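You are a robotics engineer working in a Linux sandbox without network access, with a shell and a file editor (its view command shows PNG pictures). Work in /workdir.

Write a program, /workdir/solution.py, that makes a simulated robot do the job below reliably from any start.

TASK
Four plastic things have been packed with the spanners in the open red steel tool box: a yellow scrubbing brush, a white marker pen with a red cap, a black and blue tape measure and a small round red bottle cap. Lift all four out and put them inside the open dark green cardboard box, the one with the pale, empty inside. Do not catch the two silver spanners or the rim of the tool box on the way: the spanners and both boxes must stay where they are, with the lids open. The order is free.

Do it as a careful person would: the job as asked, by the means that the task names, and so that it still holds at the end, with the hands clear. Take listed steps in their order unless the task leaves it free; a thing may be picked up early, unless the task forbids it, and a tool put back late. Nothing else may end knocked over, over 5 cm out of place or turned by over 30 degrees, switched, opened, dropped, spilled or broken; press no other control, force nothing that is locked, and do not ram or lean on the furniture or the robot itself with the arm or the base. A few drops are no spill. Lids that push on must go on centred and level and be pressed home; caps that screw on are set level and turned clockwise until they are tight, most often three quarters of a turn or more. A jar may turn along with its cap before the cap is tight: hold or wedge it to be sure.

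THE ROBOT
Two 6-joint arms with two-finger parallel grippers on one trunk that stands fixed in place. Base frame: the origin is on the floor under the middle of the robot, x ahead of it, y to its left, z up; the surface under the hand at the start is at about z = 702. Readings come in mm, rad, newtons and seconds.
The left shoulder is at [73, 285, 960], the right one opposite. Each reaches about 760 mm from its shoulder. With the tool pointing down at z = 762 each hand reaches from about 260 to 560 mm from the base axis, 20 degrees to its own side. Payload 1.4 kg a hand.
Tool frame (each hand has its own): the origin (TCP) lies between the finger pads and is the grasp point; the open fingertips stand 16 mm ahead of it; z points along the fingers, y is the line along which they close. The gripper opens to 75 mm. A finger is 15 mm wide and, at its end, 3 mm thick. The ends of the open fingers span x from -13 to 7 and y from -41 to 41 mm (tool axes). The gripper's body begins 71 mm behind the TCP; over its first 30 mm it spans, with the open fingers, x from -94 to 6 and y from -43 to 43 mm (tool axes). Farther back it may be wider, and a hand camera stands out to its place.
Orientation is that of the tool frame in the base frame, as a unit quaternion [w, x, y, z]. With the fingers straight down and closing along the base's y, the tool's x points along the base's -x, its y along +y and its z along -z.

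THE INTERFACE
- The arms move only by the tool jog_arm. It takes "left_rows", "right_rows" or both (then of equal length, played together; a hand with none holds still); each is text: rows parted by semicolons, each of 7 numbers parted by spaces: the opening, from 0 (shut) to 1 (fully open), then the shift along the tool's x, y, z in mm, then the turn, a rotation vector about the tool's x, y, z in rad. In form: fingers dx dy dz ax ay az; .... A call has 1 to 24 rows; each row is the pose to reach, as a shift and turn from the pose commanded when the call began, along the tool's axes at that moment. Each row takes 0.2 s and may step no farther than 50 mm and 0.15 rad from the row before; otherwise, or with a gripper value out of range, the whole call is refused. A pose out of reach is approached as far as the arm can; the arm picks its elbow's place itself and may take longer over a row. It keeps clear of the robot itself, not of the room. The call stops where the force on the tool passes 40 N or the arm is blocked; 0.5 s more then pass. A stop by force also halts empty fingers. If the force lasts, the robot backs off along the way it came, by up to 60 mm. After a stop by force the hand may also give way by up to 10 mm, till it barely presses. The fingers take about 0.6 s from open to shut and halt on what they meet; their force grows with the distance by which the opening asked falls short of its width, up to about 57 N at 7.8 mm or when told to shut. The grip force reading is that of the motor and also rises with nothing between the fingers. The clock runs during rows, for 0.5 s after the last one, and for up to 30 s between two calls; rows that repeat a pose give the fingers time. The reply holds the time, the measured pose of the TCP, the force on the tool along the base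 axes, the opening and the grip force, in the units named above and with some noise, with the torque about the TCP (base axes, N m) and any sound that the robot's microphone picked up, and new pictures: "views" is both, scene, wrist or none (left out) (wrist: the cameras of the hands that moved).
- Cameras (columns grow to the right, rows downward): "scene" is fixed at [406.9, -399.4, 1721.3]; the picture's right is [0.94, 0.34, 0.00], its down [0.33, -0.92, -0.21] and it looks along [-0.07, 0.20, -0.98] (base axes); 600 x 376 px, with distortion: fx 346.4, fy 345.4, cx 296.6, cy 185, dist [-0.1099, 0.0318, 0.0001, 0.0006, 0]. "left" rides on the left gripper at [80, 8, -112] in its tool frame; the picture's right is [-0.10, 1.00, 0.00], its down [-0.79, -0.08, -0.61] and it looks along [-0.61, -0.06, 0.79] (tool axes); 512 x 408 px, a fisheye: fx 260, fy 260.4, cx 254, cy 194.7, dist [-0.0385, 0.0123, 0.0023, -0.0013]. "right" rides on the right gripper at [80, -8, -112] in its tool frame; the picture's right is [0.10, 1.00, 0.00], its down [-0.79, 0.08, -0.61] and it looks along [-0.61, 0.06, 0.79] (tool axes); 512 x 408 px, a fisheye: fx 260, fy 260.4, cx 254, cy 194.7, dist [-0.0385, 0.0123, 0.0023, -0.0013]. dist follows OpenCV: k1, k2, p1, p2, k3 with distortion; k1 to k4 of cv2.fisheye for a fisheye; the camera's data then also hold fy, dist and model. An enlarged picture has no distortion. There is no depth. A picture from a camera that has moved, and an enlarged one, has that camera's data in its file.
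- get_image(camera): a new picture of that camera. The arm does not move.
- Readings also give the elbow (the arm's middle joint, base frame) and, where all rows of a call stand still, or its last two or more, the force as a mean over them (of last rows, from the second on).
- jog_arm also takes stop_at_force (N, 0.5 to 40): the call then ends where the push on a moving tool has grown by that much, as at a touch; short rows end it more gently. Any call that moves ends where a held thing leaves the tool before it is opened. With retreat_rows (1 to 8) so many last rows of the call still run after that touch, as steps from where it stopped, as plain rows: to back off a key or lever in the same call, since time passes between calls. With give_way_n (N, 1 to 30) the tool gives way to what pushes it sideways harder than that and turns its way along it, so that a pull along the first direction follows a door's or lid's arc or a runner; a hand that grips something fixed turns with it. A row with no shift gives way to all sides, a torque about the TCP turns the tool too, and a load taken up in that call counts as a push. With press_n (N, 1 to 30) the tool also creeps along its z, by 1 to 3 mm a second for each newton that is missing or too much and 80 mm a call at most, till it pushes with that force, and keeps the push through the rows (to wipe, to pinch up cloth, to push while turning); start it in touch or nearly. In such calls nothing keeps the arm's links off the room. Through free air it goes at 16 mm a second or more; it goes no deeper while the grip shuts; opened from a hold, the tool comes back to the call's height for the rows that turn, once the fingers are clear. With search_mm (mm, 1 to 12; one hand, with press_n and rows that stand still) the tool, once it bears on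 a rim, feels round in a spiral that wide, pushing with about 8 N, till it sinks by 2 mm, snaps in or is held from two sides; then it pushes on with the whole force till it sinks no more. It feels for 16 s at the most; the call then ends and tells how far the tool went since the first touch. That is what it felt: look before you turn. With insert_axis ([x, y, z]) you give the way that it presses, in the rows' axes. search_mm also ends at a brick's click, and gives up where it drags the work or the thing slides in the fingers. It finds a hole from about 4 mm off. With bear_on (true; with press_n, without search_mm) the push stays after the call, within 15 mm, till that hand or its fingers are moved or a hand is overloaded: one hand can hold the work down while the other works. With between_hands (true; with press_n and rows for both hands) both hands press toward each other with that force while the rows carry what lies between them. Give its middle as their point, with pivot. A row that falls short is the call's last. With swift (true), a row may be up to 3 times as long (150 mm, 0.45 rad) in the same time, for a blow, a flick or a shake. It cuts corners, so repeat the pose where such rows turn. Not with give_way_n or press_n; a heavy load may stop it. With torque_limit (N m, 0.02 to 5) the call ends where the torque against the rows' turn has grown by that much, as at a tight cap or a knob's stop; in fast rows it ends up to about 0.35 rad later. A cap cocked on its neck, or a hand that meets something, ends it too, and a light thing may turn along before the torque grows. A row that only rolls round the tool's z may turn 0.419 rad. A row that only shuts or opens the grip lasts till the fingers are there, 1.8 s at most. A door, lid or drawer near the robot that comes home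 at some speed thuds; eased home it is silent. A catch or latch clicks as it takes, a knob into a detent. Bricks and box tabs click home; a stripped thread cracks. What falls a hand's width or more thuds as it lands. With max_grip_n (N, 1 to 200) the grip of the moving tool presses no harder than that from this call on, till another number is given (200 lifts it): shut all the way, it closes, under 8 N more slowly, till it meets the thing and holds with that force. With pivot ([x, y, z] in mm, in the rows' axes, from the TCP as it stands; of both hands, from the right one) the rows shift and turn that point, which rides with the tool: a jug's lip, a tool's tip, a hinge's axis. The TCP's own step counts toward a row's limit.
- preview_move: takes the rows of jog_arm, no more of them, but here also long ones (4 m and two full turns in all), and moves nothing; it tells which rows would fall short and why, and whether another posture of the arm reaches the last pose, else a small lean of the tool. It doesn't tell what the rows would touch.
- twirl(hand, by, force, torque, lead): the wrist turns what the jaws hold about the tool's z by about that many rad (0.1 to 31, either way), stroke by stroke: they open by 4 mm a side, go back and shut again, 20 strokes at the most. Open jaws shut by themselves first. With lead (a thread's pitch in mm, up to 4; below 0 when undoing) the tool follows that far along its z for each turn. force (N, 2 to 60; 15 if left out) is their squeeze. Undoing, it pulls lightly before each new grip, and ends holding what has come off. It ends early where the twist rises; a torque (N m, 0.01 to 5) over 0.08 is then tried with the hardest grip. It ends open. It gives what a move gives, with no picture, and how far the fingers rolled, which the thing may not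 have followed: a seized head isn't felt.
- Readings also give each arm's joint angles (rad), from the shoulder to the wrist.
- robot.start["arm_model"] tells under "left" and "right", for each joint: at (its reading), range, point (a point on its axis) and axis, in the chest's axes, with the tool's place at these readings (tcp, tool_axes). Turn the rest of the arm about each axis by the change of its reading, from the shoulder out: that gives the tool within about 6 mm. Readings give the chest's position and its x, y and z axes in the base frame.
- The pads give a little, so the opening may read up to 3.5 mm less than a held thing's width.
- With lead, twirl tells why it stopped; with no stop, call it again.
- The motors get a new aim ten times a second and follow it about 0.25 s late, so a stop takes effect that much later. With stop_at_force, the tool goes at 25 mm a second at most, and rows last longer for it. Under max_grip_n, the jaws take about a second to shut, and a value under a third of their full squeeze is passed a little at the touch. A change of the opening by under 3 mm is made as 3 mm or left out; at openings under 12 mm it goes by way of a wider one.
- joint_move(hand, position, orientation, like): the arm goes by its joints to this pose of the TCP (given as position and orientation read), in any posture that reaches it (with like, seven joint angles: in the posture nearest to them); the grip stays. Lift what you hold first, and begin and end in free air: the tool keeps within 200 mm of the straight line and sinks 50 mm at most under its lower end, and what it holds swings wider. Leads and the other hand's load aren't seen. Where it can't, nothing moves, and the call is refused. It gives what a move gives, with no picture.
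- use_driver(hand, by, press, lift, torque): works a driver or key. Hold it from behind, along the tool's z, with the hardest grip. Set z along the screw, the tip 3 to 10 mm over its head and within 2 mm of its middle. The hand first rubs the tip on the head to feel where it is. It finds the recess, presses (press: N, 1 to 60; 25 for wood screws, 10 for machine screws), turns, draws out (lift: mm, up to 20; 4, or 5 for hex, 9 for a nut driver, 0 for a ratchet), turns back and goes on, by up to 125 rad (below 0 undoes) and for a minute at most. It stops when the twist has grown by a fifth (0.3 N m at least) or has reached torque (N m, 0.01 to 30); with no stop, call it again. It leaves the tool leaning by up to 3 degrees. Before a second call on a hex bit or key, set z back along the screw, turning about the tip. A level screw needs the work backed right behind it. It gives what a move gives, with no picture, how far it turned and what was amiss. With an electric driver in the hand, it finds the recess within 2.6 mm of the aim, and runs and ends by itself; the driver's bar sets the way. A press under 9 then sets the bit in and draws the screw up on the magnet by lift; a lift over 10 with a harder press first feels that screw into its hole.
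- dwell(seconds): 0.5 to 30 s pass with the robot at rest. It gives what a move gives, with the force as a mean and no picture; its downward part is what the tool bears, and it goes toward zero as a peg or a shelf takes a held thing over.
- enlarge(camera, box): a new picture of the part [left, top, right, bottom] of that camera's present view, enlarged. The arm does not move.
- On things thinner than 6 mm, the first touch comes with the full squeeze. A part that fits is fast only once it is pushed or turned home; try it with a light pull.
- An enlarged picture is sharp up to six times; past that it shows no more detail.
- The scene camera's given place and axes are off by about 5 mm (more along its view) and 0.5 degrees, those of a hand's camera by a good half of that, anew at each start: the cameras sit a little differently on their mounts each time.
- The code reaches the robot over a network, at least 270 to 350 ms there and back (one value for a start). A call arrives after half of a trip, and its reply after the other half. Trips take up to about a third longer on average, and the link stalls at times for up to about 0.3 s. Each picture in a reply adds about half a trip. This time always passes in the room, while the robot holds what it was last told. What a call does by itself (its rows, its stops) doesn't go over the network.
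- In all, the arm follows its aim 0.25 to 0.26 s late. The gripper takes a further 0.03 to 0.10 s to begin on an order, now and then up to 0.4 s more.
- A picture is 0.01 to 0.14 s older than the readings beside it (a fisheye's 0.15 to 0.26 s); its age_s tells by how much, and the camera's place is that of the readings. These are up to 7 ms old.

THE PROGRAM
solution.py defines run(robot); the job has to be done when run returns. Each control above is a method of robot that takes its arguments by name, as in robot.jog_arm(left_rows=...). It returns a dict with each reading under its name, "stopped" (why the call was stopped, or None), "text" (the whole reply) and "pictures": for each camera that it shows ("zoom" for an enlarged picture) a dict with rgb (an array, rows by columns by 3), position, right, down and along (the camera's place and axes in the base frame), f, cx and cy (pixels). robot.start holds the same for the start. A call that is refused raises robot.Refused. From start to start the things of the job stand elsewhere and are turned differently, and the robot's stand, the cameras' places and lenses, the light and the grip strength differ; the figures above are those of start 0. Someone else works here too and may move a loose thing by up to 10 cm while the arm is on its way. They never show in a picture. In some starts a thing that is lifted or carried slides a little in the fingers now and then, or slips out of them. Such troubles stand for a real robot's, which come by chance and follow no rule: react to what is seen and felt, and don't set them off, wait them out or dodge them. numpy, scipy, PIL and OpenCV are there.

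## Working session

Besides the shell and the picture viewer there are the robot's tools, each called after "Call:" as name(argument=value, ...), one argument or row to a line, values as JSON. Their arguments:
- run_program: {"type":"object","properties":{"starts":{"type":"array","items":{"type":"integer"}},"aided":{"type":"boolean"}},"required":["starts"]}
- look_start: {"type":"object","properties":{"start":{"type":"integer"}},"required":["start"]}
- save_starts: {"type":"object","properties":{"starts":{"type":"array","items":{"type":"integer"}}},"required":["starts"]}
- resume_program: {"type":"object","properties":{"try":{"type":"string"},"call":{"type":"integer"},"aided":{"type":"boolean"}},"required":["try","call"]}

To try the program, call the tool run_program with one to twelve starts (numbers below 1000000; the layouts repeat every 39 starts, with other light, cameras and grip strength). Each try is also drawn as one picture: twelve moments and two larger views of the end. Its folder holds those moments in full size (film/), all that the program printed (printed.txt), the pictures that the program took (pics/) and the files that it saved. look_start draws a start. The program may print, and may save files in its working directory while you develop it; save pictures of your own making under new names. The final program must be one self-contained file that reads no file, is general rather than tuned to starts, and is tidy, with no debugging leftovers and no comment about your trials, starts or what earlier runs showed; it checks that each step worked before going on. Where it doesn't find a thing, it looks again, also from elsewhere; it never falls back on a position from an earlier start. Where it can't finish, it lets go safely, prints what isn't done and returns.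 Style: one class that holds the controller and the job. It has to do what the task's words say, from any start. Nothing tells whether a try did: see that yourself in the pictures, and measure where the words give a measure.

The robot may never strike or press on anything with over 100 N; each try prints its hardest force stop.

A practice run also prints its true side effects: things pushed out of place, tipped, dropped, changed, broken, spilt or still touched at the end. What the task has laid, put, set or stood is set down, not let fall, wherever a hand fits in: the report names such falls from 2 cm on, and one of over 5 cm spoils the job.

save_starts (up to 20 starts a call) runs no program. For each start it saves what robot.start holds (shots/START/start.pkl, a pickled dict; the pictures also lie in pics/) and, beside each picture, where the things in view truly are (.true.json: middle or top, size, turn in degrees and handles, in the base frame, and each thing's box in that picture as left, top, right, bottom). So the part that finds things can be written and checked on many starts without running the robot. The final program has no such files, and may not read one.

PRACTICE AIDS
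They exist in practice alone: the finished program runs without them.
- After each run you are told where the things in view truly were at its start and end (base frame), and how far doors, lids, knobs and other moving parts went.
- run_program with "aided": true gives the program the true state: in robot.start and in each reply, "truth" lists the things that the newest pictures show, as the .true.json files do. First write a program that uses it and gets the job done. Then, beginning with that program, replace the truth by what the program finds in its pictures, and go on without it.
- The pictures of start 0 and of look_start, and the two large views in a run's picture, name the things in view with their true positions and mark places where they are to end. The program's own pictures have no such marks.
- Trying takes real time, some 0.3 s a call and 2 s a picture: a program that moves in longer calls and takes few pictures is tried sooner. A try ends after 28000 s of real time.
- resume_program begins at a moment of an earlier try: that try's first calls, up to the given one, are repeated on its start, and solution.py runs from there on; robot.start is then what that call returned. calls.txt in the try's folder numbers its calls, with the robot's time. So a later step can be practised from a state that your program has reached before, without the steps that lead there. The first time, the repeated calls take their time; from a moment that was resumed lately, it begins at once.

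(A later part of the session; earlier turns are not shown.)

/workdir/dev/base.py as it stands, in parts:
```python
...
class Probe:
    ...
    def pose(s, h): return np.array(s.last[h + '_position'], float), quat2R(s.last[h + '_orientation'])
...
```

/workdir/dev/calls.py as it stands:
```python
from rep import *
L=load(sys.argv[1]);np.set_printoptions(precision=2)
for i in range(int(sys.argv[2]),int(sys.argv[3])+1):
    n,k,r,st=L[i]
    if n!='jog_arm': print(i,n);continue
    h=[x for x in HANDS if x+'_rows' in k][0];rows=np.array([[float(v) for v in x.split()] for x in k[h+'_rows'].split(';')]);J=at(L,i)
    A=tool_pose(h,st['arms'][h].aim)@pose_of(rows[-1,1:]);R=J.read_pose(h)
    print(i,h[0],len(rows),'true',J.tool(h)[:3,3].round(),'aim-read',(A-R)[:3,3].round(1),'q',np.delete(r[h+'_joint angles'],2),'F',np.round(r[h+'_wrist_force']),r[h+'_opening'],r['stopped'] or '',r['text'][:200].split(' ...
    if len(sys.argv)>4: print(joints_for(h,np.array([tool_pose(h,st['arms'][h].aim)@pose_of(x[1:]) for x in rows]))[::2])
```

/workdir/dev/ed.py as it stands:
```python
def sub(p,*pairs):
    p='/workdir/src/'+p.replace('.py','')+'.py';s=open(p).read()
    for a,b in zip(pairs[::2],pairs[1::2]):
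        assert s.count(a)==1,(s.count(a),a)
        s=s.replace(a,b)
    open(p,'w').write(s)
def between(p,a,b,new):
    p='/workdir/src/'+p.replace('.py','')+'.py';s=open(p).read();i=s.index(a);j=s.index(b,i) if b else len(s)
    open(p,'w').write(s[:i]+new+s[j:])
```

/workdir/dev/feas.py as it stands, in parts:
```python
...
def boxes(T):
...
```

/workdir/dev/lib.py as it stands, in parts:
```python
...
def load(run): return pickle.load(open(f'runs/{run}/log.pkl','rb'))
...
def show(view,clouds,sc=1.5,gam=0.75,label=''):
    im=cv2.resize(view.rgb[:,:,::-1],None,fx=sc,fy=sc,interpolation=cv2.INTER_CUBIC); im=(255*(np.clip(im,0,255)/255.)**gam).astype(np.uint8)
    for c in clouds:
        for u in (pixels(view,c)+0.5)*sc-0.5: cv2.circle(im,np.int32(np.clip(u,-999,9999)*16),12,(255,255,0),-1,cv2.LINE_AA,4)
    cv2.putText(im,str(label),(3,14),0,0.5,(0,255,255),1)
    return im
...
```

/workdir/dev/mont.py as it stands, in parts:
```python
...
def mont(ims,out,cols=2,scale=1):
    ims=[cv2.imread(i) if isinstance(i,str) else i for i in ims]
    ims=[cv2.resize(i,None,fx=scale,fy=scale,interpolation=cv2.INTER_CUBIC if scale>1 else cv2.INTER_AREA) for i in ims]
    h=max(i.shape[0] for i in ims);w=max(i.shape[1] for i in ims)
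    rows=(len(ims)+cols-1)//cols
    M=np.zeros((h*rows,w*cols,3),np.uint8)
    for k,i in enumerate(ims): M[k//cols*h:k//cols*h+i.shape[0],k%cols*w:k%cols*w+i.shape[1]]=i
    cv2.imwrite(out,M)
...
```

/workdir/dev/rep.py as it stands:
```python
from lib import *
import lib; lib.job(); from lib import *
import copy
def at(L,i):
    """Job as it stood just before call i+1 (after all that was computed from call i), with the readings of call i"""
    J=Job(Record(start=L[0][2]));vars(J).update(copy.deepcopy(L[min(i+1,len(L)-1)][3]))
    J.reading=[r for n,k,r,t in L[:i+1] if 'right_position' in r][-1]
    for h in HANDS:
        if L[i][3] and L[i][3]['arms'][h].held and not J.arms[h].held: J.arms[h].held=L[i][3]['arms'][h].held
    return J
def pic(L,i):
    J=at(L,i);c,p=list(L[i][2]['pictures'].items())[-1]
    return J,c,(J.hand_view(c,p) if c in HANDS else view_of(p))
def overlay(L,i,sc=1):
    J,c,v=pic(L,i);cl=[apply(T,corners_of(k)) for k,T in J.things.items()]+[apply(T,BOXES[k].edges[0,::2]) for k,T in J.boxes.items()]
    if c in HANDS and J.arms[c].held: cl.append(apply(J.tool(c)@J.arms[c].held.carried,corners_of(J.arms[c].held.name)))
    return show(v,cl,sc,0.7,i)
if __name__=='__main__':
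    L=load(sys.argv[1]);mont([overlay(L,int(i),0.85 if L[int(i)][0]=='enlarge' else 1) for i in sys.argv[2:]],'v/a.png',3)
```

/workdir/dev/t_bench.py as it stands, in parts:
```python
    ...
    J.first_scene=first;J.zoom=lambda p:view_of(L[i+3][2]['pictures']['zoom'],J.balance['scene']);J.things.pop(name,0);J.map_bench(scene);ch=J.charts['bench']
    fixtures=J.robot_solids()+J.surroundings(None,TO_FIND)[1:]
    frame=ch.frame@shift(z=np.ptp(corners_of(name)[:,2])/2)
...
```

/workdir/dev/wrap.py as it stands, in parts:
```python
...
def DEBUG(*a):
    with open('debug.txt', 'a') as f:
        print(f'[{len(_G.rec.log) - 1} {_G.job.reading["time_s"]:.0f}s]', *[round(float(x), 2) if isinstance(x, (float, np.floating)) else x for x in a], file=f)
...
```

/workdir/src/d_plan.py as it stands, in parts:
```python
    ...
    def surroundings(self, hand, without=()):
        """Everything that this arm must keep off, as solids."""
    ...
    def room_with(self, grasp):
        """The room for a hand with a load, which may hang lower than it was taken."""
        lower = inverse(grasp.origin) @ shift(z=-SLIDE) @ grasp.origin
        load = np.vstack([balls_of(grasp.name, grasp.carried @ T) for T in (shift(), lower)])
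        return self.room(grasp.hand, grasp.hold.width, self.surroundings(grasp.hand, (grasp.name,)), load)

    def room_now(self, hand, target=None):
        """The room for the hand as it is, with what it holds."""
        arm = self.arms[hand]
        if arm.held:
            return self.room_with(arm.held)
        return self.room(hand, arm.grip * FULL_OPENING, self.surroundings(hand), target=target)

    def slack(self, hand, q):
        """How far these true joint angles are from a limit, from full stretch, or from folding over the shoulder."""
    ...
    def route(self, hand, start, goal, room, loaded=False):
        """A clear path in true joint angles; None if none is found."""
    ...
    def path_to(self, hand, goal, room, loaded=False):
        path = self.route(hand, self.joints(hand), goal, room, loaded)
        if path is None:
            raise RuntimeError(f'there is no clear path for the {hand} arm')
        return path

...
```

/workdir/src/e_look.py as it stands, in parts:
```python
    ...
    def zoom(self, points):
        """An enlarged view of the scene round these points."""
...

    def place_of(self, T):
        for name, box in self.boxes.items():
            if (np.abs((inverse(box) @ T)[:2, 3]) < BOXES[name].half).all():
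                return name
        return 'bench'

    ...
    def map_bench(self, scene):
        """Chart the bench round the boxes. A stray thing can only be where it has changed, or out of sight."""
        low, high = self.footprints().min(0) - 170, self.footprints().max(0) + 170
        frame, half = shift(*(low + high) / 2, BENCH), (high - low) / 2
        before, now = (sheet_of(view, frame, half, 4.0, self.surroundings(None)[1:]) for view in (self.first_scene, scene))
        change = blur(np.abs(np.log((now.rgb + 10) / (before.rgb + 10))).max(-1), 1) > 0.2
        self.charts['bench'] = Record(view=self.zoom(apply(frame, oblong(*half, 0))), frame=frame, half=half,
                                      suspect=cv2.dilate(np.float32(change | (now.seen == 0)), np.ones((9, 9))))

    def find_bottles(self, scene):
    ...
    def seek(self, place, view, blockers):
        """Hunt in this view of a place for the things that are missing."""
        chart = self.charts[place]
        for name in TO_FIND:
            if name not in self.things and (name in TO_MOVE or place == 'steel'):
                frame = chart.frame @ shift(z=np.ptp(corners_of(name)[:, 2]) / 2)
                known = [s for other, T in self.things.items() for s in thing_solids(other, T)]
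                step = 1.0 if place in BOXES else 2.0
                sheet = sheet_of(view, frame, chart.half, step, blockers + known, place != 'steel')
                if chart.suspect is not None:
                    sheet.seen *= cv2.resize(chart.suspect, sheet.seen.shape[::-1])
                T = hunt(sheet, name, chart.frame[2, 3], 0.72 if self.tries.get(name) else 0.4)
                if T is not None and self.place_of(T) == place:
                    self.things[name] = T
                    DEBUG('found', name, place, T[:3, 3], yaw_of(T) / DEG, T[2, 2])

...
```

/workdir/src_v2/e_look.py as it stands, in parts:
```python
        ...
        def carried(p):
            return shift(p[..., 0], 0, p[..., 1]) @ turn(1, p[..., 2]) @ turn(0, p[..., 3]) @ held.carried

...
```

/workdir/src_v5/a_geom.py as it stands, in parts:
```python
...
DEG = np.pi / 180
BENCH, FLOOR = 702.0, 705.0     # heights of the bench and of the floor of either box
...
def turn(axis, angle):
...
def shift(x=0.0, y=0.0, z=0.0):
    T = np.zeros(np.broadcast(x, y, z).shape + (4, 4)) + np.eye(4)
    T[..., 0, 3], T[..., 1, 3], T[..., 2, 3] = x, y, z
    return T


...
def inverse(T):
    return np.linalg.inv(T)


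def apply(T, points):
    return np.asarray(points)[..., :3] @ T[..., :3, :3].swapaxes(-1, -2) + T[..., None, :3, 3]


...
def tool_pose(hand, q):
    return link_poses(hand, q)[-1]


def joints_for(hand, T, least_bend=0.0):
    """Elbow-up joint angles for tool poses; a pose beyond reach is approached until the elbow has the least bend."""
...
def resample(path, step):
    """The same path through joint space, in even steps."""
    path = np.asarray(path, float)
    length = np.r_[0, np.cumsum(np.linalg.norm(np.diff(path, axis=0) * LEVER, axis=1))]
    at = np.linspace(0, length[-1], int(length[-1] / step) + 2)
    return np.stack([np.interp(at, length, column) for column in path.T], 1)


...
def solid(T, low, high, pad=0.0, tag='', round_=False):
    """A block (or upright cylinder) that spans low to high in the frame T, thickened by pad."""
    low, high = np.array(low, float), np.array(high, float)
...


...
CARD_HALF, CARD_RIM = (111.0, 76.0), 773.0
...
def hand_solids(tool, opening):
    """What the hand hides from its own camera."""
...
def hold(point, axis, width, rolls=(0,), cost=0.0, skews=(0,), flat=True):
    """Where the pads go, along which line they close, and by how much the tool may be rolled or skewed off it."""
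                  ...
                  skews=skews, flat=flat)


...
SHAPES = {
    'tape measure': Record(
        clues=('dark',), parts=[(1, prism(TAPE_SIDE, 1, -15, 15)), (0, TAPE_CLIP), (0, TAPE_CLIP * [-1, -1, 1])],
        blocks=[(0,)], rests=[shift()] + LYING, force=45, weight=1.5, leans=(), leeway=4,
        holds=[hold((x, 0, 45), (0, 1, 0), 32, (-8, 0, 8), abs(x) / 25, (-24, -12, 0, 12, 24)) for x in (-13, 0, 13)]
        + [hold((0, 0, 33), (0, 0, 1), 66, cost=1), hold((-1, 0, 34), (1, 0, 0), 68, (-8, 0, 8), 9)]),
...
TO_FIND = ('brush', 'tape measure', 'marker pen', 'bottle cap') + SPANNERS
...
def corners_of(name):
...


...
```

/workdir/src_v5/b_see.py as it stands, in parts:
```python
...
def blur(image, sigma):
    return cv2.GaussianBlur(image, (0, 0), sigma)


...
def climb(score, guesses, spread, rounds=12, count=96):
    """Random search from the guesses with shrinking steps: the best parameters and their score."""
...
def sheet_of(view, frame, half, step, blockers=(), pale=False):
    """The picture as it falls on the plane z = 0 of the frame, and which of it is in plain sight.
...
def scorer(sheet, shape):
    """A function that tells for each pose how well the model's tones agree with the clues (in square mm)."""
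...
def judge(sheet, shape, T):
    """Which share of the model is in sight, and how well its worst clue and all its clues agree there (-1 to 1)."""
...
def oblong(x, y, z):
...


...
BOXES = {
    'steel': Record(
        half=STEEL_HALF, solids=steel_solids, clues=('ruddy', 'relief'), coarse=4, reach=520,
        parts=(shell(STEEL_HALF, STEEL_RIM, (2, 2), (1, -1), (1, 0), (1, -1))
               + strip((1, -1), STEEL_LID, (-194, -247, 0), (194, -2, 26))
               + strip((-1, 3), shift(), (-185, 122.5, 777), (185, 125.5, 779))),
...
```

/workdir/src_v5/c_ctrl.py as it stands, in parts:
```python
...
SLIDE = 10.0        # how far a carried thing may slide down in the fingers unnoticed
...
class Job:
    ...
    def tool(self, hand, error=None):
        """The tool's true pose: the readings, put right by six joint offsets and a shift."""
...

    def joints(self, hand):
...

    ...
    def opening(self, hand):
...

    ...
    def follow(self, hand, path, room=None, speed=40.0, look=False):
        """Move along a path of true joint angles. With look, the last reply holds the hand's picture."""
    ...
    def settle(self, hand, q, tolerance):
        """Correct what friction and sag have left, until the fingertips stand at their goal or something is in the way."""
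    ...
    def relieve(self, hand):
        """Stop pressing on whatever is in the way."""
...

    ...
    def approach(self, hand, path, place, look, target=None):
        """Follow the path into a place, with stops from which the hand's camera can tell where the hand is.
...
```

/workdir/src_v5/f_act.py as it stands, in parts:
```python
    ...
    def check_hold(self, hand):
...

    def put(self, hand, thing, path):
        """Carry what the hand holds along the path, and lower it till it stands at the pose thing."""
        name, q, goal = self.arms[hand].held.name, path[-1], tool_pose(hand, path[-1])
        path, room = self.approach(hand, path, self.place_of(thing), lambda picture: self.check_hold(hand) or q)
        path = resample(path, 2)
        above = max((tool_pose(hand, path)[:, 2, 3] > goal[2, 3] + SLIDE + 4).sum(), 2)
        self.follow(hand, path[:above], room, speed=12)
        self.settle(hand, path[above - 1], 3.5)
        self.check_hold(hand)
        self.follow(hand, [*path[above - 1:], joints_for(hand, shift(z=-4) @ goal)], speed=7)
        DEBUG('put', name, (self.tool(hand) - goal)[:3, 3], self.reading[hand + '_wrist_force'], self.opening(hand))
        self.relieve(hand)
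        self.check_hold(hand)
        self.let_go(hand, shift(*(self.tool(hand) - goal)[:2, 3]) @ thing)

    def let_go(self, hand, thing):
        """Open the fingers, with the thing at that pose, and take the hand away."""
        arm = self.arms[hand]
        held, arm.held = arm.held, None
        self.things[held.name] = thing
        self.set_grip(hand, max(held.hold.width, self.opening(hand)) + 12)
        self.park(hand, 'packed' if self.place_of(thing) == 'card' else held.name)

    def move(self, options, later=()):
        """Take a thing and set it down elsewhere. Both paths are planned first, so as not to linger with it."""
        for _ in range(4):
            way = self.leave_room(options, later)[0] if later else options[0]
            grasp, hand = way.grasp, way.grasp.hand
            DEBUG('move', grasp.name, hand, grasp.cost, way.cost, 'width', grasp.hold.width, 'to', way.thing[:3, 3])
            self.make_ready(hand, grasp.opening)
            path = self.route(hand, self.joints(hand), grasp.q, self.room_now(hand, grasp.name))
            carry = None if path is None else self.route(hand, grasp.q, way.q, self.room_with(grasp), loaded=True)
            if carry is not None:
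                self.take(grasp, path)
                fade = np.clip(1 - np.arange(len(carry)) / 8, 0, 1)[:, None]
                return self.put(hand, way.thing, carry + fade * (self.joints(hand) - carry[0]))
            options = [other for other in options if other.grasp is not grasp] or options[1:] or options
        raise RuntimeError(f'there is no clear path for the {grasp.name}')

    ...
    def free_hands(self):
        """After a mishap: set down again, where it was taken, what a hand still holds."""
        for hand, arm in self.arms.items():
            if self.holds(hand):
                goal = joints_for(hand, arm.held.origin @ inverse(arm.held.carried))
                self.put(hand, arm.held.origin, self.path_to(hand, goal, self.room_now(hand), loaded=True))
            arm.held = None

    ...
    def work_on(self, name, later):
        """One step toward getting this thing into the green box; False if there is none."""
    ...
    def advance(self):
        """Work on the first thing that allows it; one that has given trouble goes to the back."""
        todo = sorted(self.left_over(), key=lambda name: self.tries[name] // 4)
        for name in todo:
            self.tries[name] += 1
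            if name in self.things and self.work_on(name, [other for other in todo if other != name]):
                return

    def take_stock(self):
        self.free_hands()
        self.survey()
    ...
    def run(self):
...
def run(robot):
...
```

View /workdir/v/a.png

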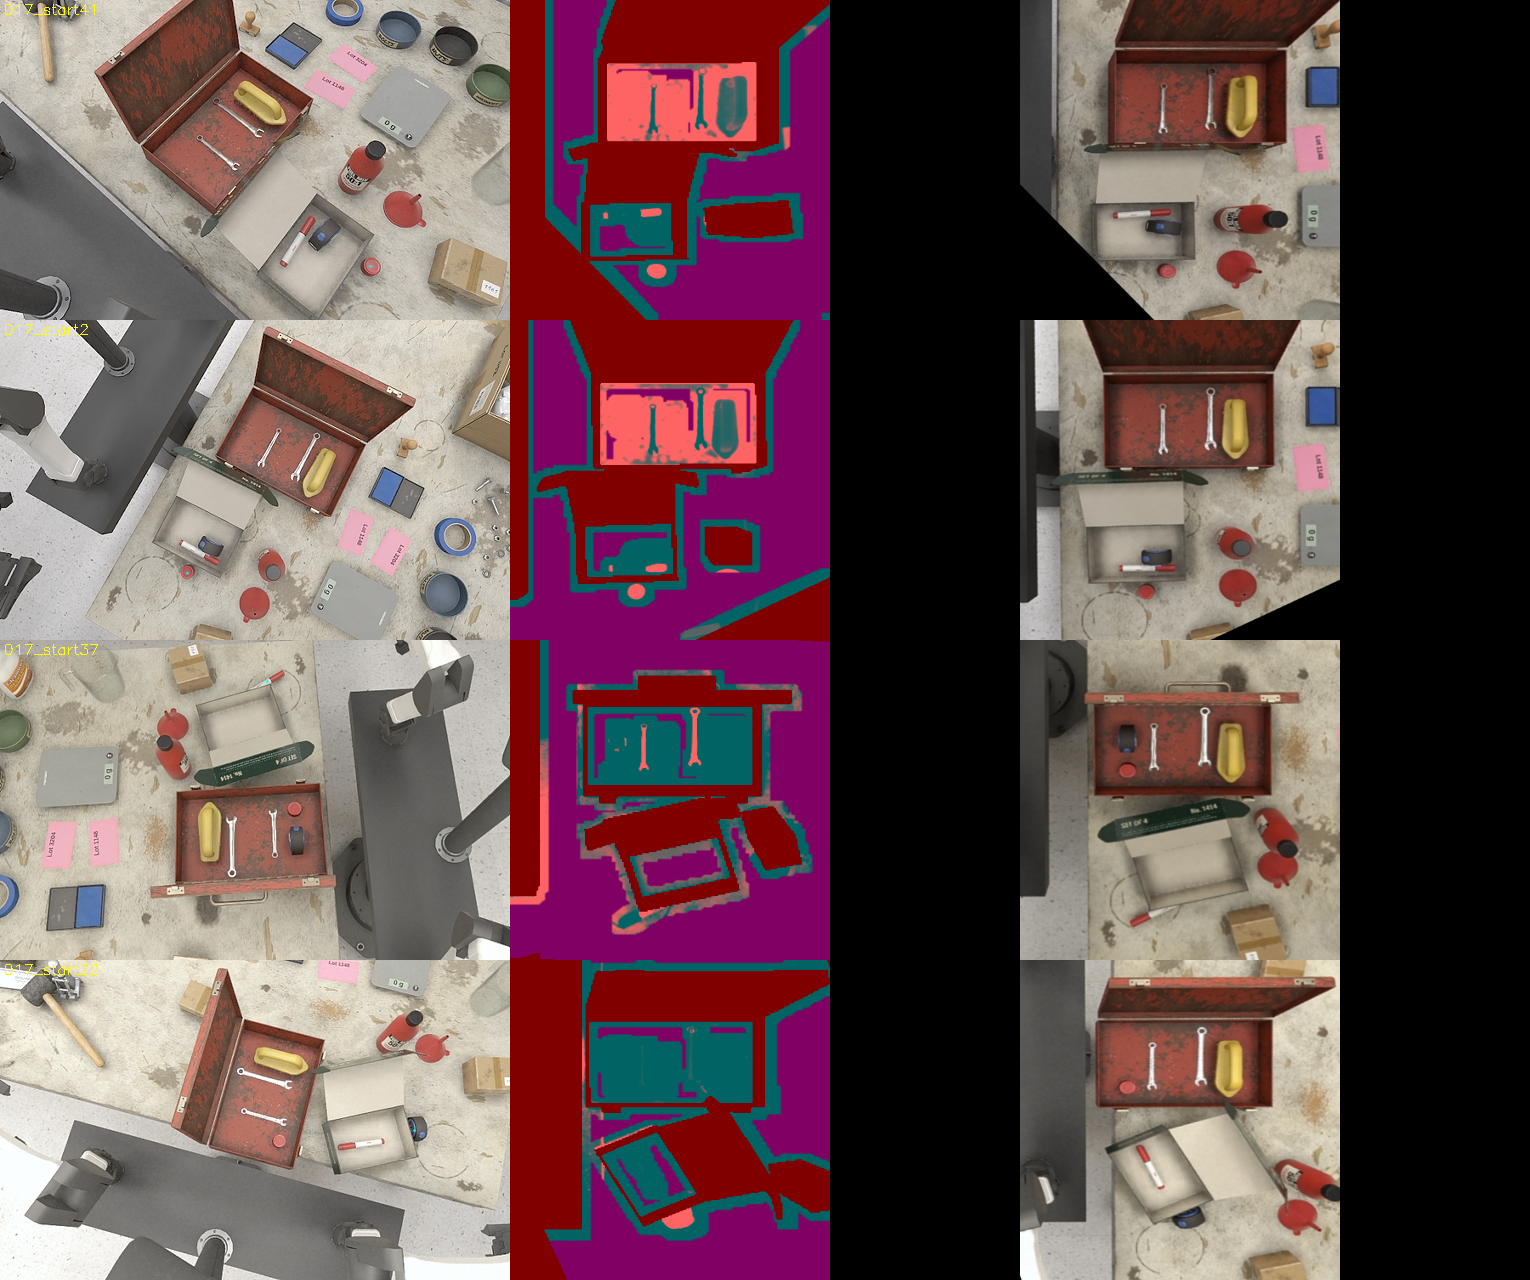

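```bash
cd /workdir && cat > /tmp/e2.py <<'E'
from ed import *
sub('e_look','''        change = blur(np.abs(np.log((now.rgb + 10) / (before.rgb + 10))).max(-1), 1) > 0.2
        self.charts['bench'] = Record(view=self.zoom(apply(frame, oblong(*half, 0))), frame=frame, half=half,
                                      suspect=cv2.dilate(np.float32(change | (now.seen == 0)), np.ones((9, 9))))
''','''        change = now.seen * (blur(np.abs(np.log((now.rgb + 10) / (before.rgb + 10))).max(-1), 1) > 0.2)
        self.charts['bench'] = Record(view=self.zoom(apply(frame, oblong(*half, 0))), frame=frame, half=half,
                                      suspect=np.maximum(cv2.dilate(change, np.ones((21, 21))), 1 - now.seen))
''',
'''        before, now = (sheet_of(view, frame, half, 4.0, self.surroundings(None)[1:]) for view in (self.first_scene, scene))
''','''        blockers = self.surroundings(None)[1:] + self.box_masks()
        before, now = (sheet_of(view, frame, half, 4.0, blockers) for view in (self.first_scene, scene))
''',
'''    def place_of(self, T):''','''    def box_masks(self):
        """The boxes with all that is in them, and a margin: what shows there does not lie on the bench."""
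        masks = []
        for name, T in self.boxes.items():
            x, y = BOXES[name].half
            masks += BOXES[name].solids(T) + [solid(T, (-x, -y, BENCH), (x, y, CARD_RIM))]
        return [Record(**{**vars(s), 'pad': 5}) for s in masks]

    def place_of(self, T):''',
'''        chart = self.charts[place]
        for name in TO_FIND:
''','''        chart, blockers = self.charts[place], blockers + self.box_masks() * (place == 'bench')
        for name in TO_FIND:
''')
sub('f_act','''            if name in self.things and self.work_on(name, [other for other in todo if other != name]):
                return
''','''            if name in self.things and self.work_on(name, [other for other in todo if other != name]):
                return
        for name in todo:       # nothing could be done, so the next survey looks for them afresh
            self.things.pop(name, None)
''')
between('f_act','    def put(self','    def let_go(','''    def over(self, grasp, q):
        """Joint angles straight above these, to lower the load from; the same ones if there is no room above."""
        above, room = joints_for(grasp.hand, shift(z=SLIDE + 5) @ tool_pose(grasp.hand, q)), self.room_with(grasp)
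        return above if room(above).min() > min(room(q).min() - 2, 8) and self.slack(grasp.hand, above) > 0.04 else q

    def put(self, hand, thing, path, q):
        """Carry what the hand holds along the path, and lower it till it stands at the pose thing, with joints q."""
        name, end, goal = self.arms[hand].held.name, path[-1], tool_pose(hand, q)
        path, room = self.approach(hand, path, self.place_of(thing), lambda picture: self.check_hold(hand) or end)
        path = resample([*path, q], 2)
        above = max((tool_pose(hand, path)[:, 2, 3] > goal[2, 3] + SLIDE + 3).sum(), 2)
        self.follow(hand, path[:above], room, speed=12)
        self.settle(hand, path[above - 1], 3.5)
        self.check_hold(hand)
        self.follow(hand, [*path[above - 1:], joints_for(hand, shift(z=-4) @ goal)], speed=7)
        DEBUG('put', name, (self.tool(hand) - goal)[:3, 3], self.reading[hand + '_wrist_force'], self.opening(hand), end is q)
        self.relieve(hand)
        self.check_hold(hand)
        self.let_go(hand, shift(*(self.tool(hand) - goal)[:2, 3]) @ thing)

''')
sub('f_act','''            carry = None if path is None else self.route(hand, grasp.q, way.q, self.room_with(grasp), loaded=True)
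            if carry is not None:
''','''            carry = self.route(hand, grasp.q, self.over(grasp, way.q), self.room_with(grasp), loaded=True)
            if path is not None and carry is not None:
''',"carry + fade * (self.joints(hand) - carry[0]))","carry + fade * (self.joints(hand) - carry[0]), way.q)",
'''                self.put(hand, arm.held.origin, self.path_to(hand, goal, self.room_now(hand), loaded=True))
''','''                path = self.path_to(hand, self.over(arm.held, goal), self.room_now(hand), loaded=True)
                self.put(hand, arm.held.origin, path, goal)
''')
E
./py /tmp/e2.py && sed -i 's/fixtures=J.robot_solids()+J.surroundings(None,TO_FIND)\[1:\]/fixtures=J.robot_solids()+J.surroundings(None,TO_FIND)[1:]+J.box_masks()/' dev/t_bench.py && ./py dev/t_bench.py 017_start41 017_start2 017_start37 017_start22 017_start0 017_start1 017_start44
```

```text
017_start41 bottle cap [ 455.4 -446.4  716. ] (array([ 454.4, -447. ,  713. ]), 1348, [0.9700000286102295, 0.8100000023841858, 0.8100000023841858]) True
017_start2 bottle cap [ 398.2 -444.9  716. ] (array([ 397.1, -440.5,  713. ]), 1271, [0.8899999856948853, 0.8799999952316284, 0.8799999952316284]) True
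017_start37 marker pen [ 394.2 -565.2  714.2] (array([ 400.3, -560.1,  711.2]), 1047, [0.44999998807907104, 0.7099999785423279, 0.8100000023841858]) True
017_start22 tape measure [ 406.5 -460.2  705. ] (array([ 403.6, -450.4,  702. ]), 1860, [0.5799999833106995, 0.8399999737739563, 0.8399999737739563]) True
017_start0 brush [ 425.4 -229.1  705. ] (array([ 421. , -230.2,  702. ]), 7128, [0.8600000143051147, 0.9399999976158142, 0.9399999976158142]) True
017_start1 tape measure [ 518.3 -168.2  705. ] (array([ 515. , -164.3,  702. ]), 3168, [0.9599999785423279, 0.8799999952316284, 0.8799999952316284]) True
017_start44 tape measure [ 518.6 -260.4  705. ] (array([ 515.5, -258.7,  702. ]), 2621, [1.0199999809265137, 0.75, 0.75]) True
```

```bash
cd /workdir && grep -E "marker|regis" runs/016_start2061/debug.txt | head -24 | cut -c1-140; echo; grep -E "marker|regis" runs/016_start2062/debug.txt | head -14 | cut -c1-140; ./py dev/calls.py 016_start64 72 92; ./py -c "
from rep import *
A,B,C=[load('016_start'+s) for s in ('2061','2062','64')]
mont([overlay(A,11),overlay(A,20),overlay(B,10)]+[overlay(C,i) for i in range(76,90) if C[i][2].get('pictures')],'v/a.png',3)"
```

```text
[5 21s] found marker pen steel [534.1 130.7 714.2] -90.13 1.0
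[7 43s] register 427 [-6.7 -3.2  3.3]
[8 48s] register 427 [-0.6  0.6  0.6]
[8 48s] move marker pen left 4.95 14.62 width 16.5 to [ 419.9 -159.7  714.2]
[10 88s] register 466 [-1.7 -0.8 -2.3]
[10 88s] recheck marker pen 0.52 0.54 0.78 [-0.4 -8.9]
[11 90s] register 405 [0.  3.1 0.7]
[11 90s] recheck marker pen 0.5 -0.29 -0.18 [-0.1  7.6]
[11 90s] PRINT Trouble: the marker pen is not where it was
[16 102s] recheck marker pen 0.89 0.64 0.9 [0.1 9.4]
[16 102s] found marker pen steel [533.5 131.4 714.2] -90.47 1.0
[16 102s] move marker pen left 4.97 14.72 width 16.5 to [ 421.7 -158.1  714.2]
[19 141s] register 452 [-0.1 -2.8 -0.5]
[20 144s] register 392 [ 0.9  2.4 -0.2]
[20 144s] recheck marker pen 0.57 -0.19 -0.12 [ 0.3 -7. ]
[20 144s] PRINT Trouble: the marker pen is not where it was
[25 157s] recheck marker pen 0.97 0.86 0.9 [ 0.6 -0.4]
[25 157s] move marker pen left 4.96 13.97 width 16.5 to [ 421.4 -155.8  714.2]
[28 207s] register 479 [-0.9 -2.2 -0.1]
[29 210s] register 424 [1.  2.3 0.2]
[29 210s] recheck marker pen 0.58 -0.22 -0.13 [ 0.3 -8.4]
[32 216s] grip marker pen 16.0 [ 0.4  2.2 -1.7]
[37 234s] put marker pen [ 1.1 -1.2  0.3] [3.9, -2.5, 2.3] 16.0
[44 249s] recheck marker pen 1.0 0.46 0.86 [-0.7 -4.8]

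[5 18s] found marker pen steel [584.4 250.  714.2] -90.55 1.0
[5 18s] move marker pen left 4.03 5.96 width 16.5 to [421.9 -59.6 714.2]
[7 66s] register 459 [-8.1 -3.2  8.4]
[9 76s] register 449 [-2.6 -2.  -1.9]
[9 76s] recheck marker pen 0.99 0.78 0.78 [ 0.4 -0. ]
[10 79s] register 401 [-0.4  0.4 -0.6]
[10 79s] recheck marker pen 1.0 -0.95 -0.63 [-11.  12.]
[10 79s] PRINT Trouble: the marker pen is not where it was
[14 86s] recheck marker pen 1.0 -0.88 -0.36 [-7.3 17.3]
[14 86s] found marker pen steel [575.  307.5 714.2] -91.83 1.0
[14 86s] move marker pen left 4.08 6.84 width 16.5 to [426.2 -51.8 714.2]
[16 120s] register 481 [0.3 2.7 1. ]
[16 120s] recheck marker pen 0.63 0.83 0.85 [ 0.3 -1.2]
[17 122s] register 471 [1.6 0.1 3.1]
72 l 17 true [ 138.  499. 1071.] aim-read [-2.1 -3.9 -0.9] q [-1.16 -0.35  1.75  1.32  1.58  0.01] F [3. 2. 3.] 37.5  
73 get_image
74 enlarge
75 enlarge
76 r 1 true [ 136. -494. 1072.] aim-read [ 0.6 -1.4  1.1] q [-1.3  -0.39  1.77  1.29  1.55 -0.1 ] F [ 0.  0. -1.] 49.5  
77 r 14 true [ 569. -304. 1021.] aim-read [ 5.9  0.2 -1.5] q [-0.02  0.38  1.32  0.78  1.8   1.22] F [-8. -0. -3.] 49.5  
78 r 14 true [573.  64. 846.] aim-read [-1.6  4.  -7.2] q [0.64 0.97 1.06 0.51 1.82 1.81] F [-5. -3.  0.] 49.5  
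79 r 5 true [582.  82. 806.] aim-read [ -3.2  -2.3 -11.2] q [0.63 1.09 1.03 0.39 1.77 1.87] F [-2. -1.  1.] 49.5  
80 r 5 true [595.  58. 782.] aim-read [-1.6 -3.3 -8.1] q [0.6  1.12 1.04 0.36 1.81 1.91] F [-4. -1.  1.] 49.5  
81 r 1 true [598.  58. 783.] aim-read [-4.6 -2.8 -9.3] q [0.6  1.13 1.04 0.35 1.82 1.91] F [-0.  0.  0.] 23.1  
82 r 13 true [ 606.  -75. 1049.] aim-read [-1.3  3.  14.8] q [0.3  0.62 0.98 0.66 1.44 0.98] F [11.  4.  4.] 22.8  
83 r 13 true [ 539. -303.  879.] aim-read [-0.1  4.5 -1.9] q [-0.2   0.9   1.03  1.07  0.89 -0.46] F [-3.  1. -1.] 22.8  
84 r 7 true [ 536. -288.  842.] aim-read [ -3.3   2.1 -15.5] q [-0.17  0.97  1.06  1.01  0.88 -0.44] F [-1. -1.  4.] 22.5  
85 r 4 true [ 535. -270.  828.] aim-read [ -6.1 -12.2 -26.3] q [-0.13  1.    1.06  0.98  0.89 -0.4 ] F [-1.  1.  6.] 20.4  
86 r 5 true [ 528. -281.  807.] aim-read [ -1.5 -13.2 -15. ] q [-0.14  1.04  1.07  0.98  0.93 -0.41] F [-6.  5.  3.] 16.8  
87 r 3 true [ 530. -285.  810.] aim-read [  4.9 -11.4  -3.6] q [-0.14  1.03  1.05  0.99  0.95 -0.41] F [-4.  3. -0.] 16.8  
88 r 5 true [ 524. -278.  785.] aim-read [ 0.8 -6.2 -3. ] q [-0.12  1.07  1.08  0.95  0.98 -0.37] F [-2.  1. -0.] 16.8  
89 r 3 true [ 523. -277.  785.] aim-read [ 0.7 -0.8 -0.2] q [-0.12  1.07  1.07  0.95  0.98 -0.37] F [-6.  2. -0.] 16.8  
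90 r 1 true [ 525. -277.  787.] aim-read [-1.2 -0.8 -2.3] q [-0.12  1.08  1.06  0.96  0.98 -0.37] F [-6.  0.  0.] 37.8  
91 r 22 true [ 138. -498. 1072.] aim-read [-3.2  2.8 -1.4] q [-1.28 -0.39  1.77  1.29  1.55 -0.1 ] F [ 0. -1.  2.] 37.8  
92 get_image
```

View /workdir/v/a.png

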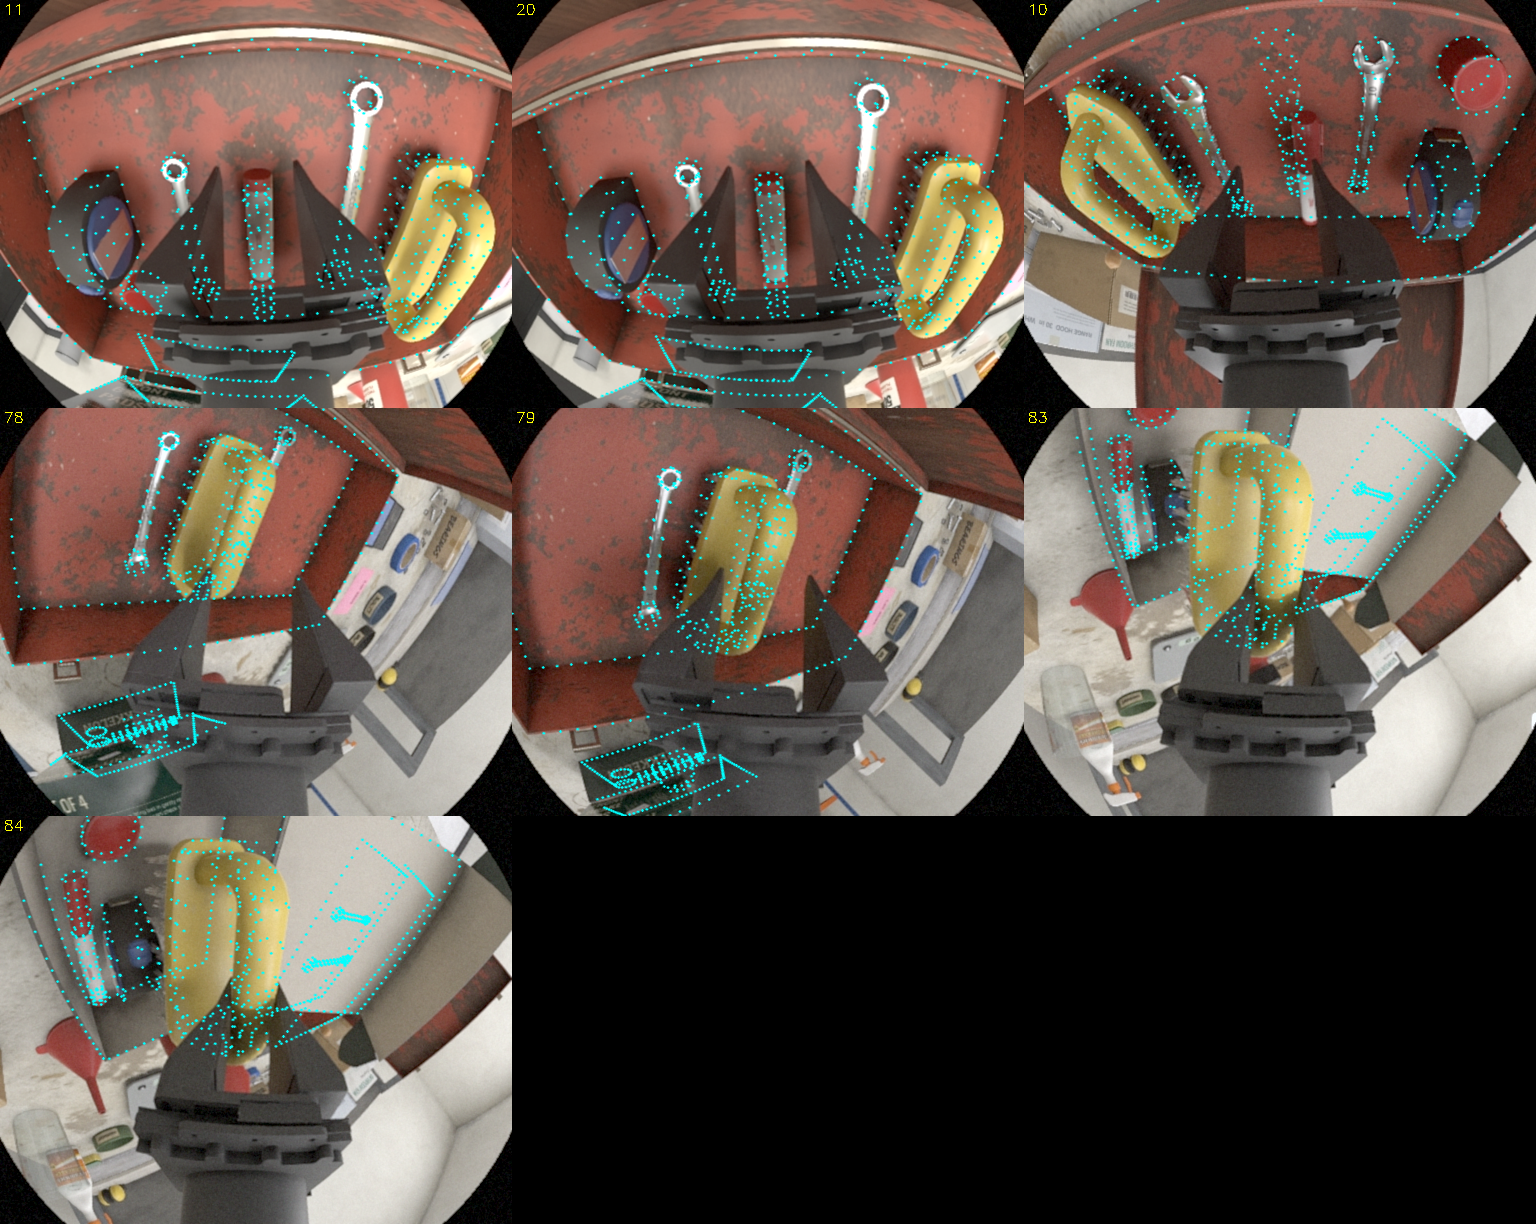

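```bash
cd /workdir && cat > dev/t_inhand.py <<'E'
from rep import *
from multiprocessing import Pool
def fit(J,h,v):
    held=J.arms[h].held;tool=J.tool(h);shape=SHAPES['brush']
    frame=v.pose@shift(0,-30,170)@turn(0,np.pi)
    sheet=sheet_of(v,frame,(130,170),2.0,hand_solids(tool,J.opening(h)))
    score=scorer(sheet,shape);pivot=shift(*held.hold.point[0])
    def poses(p): return tool@shift(p[...,0],0,p[...,1])@turn(1,p[...,2])@turn(2,p[...,4])@held.carried@pivot@turn(0,p[...,3])@inverse(pivot)
    sp=np.array([3,3,4*DEG,5*DEG,2*DEG])
    best,val=climb(lambda p:score(poses(p))-15*((p/sp)**2).sum(1),np.zeros(5),sp,12,48)
    return best,judge(sheet,shape,poses(np.zeros(5)))[2],judge(sheet,shape,poses(best))[2],poses(best),poses(np.zeros(5))
def one(run):
    L=load(run);out=[];ims=[]
    for i,e in enumerate(L):
        if e[0]=='jog_arm' and e[2].get('pictures'):
            J,h,v=pic(L,i);held=J.arms[h].held
            if held and held.name=='brush' and J.opening(h)>12:
                b,a0,a1,T,T0=fit(J,h,v);roll=np.arcsin(held.carried[1,2])/DEG
                low=(apply(T,[(-70,0,0),(70,0,0)])-apply(T0,[(-70,0,0),(70,0,0)]))@T0[:3,:3]
                out.append(f'{run[:3]}/{run[9:]} {i} roll {roll:.0f} open {J.opening(h)} d {b[:2].round()} pitch {b[2]/DEG:.0f} droll {b[3]/DEG:.0f} yaw {b[4]/DEG:.0f} {a0:.2f}>{a1:.2f} low {low.round().astype(int).tolist()}')
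                ims=[show(v,[apply(T,corners_of('brush'))],1,0.7,run)]
    return out[-1:],ims
if __name__=='__main__':
    with Pool(2) as p: R=p.map(one,[r.split('/')[1] for a in sys.argv[1:] for r in sorted(glob.glob(f'runs/{a}*'))])
    print('\n'.join(sum([r[0] for r in R],[])));mont(sum([r[1] for r in R],[])[:12],'v/a.png',4)
E
./py dev/t_inhand.py 016 017 012
```

```text
016/2044 138 roll 45 open 22.3 d [ 6. -0.] pitch -8 droll -8 yaw -1 0.95>0.96 low [[2, -2, -9], [1, -15, 6]]
016/2046 103 roll 45 open 21.9 d [-2.  1.] pitch -5 droll -5 yaw -1 0.79>0.93 low [[8, -2, -5], [7, -10, 5]]
016/2054 74 roll -11 open 25.9 d [-0.  1.] pitch -2 droll -1 yaw 0 0.89>0.94 low [[-3, -2, 1], [-3, -1, -3]]
016/2056 87 roll 22 open 25.8 d [-3. -5.] pitch 0 droll -0 yaw 2 0.90>0.93 low [[2, 0, 5], [2, -5, 2]]
016/2057 67 roll 45 open 22.5 d [ 0. -2.] pitch -2 droll -2 yaw 0 0.93>0.94 low [[2, -1, 0], [1, -5, 3]]
016/2060 83 roll 22 open 25.3 d [ 2. -0.] pitch -2 droll -8 yaw -0 0.89>0.96 low [[0, -10, -1], [0, -11, 3]]
016/2061 126 roll -33 open 24.3 d [ 1. -1.] pitch -4 droll -2 yaw 1 0.90>0.95 low [[-4, -5, 6], [-4, 0, -3]]
016/2062 74 roll 45 open 22.4 d [3. 0.] pitch -4 droll -5 yaw -2 0.93>0.95 low [[2, -4, -5], [2, -8, 5]]
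016/2066 81 roll 22 open 25.5 d [1. 1.] pitch -0 droll -5 yaw -0 0.92>0.96 low [[0, -6, -2], [0, -6, -1]]
016/50 68 roll 45 open 21.8 d [ 6. -3.] pitch -8 droll -6 yaw 0 0.95>0.94 low [[0, -2, -5], [-1, -16, 8]]
016/64 84 roll 33 open 22.5 d [ 3. -3.] pitch -3 droll -9 yaw -0 0.91>0.94 low [[1, -12, 0], [1, -15, 7]]
016/75 97 roll 11 open 26.0 d [-1.  4.] pitch -0 droll 2 yaw 2 0.76>0.94 low [[3, 6, -3], [3, 3, -2]]
017/0 95 roll 0 open 25.6 d [ 2. -1.] pitch 0 droll 1 yaw 0 0.96>0.98 low [[-3, 2, 1], [-3, 1, 0]]
017/1 86 roll -11 open 24.7 d [-8. -6.] pitch -2 droll -22 yaw 1 0.29>0.92 low [[-10, -28, 15], [-10, -29, 10]]
017/2 89 roll -22 open 25.9 d [-0.  3.] pitch -2 droll -3 yaw 0 0.87>0.95 low [[-4, -4, 0], [-4, -3, -4]]
017/22 84 roll -11 open 26.2 d [1. 2.] pitch -2 droll -1 yaw 0 0.84>0.87 low [[-1, -2, 0], [-1, -1, -4]]
017/3 59 roll 0 open 25.4 d [3. 4.] pitch 3 droll -1 yaw 1 0.89>0.95 low [[8, 0, -7], [8, -2, 0]]
017/37 120 roll -11 open 25.9 d [5. 2.] pitch -1 droll -2 yaw 1 0.89>0.92 low [[3, -1, -1], [3, -2, -3]]
017/41 77 roll -22 open 24.2 d [0. 0.] pitch -1 droll -13 yaw 2 0.56>0.94 low [[-3, -17, 4], [-3, -18, 0]]
017/44 80 roll -33 open 24.8 d [3. 3.] pitch -4 droll -5 yaw -0 0.93>0.96 low [[-2, -8, 1], [-2, -3, -6]]
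012/107 68 roll 45 open 22.5 d [ 1. -1.] pitch -2 droll -0 yaw 0 0.96>0.95 low [[0, 1, -1], [0, -4, 2]]
012/110 82 roll 22 open 25.7 d [ 2. -0.] pitch -1 droll -4 yaw -0 0.96>0.98 low [[0, -4, -1], [0, -6, 2]]
012/111 113 roll 22 open 25.7 d [-5.  2.] pitch 1 droll -5 yaw 2 0.72>0.94 low [[3, -5, 3], [3, -7, 0]]
012/49 61 roll -0 open 25.5 d [1. 1.] pitch -3 droll 2 yaw 1 0.82>0.85 low [[-2, 4, 3], [-2, 1, -4]]
012/57 88 roll 22 open 25.3 d [-2. -3.] pitch 1 droll -0 yaw 2 0.96>0.95 low [[0, 0, 4], [0, -3, 1]]
012/59 117 roll 22 open 25.5 d [-3. -3.] pitch -2 droll -2 yaw 1 0.85>0.94 low [[5, -1, 1], [5, -5, 4]]
012/61 108 roll -0 open 25.5 d [0. 2.] pitch -1 droll -1 yaw -0 0.91>0.96 low [[-2, -2, 0], [-2, -2, -4]]
012/63 65 roll -33 open 24.4 d [ 1. -1.] pitch -1 droll -4 yaw 1 0.82>0.94 low [[-2, -6, 3], [-2, -7, -2]]
012/64 108 roll 22 open 21.9 d [-4. -5.] pitch -13 droll -19 yaw -1 0.38>0.87 low [[20, -22, -5], [16, -32, 27]]
012/75 120 roll -11 open 25.1 d [ 0. -5.] pitch 2 droll -5 yaw 1 0.97>0.98 low [[-3, -4, 7], [-3, -7, 3]]
012/94 91 roll -45 open 22.3 d [3. 3.] pitch -3 droll 1 yaw 0 0.86>0.92 low [[-1, 1, 2], [-1, 6, -5]]
```

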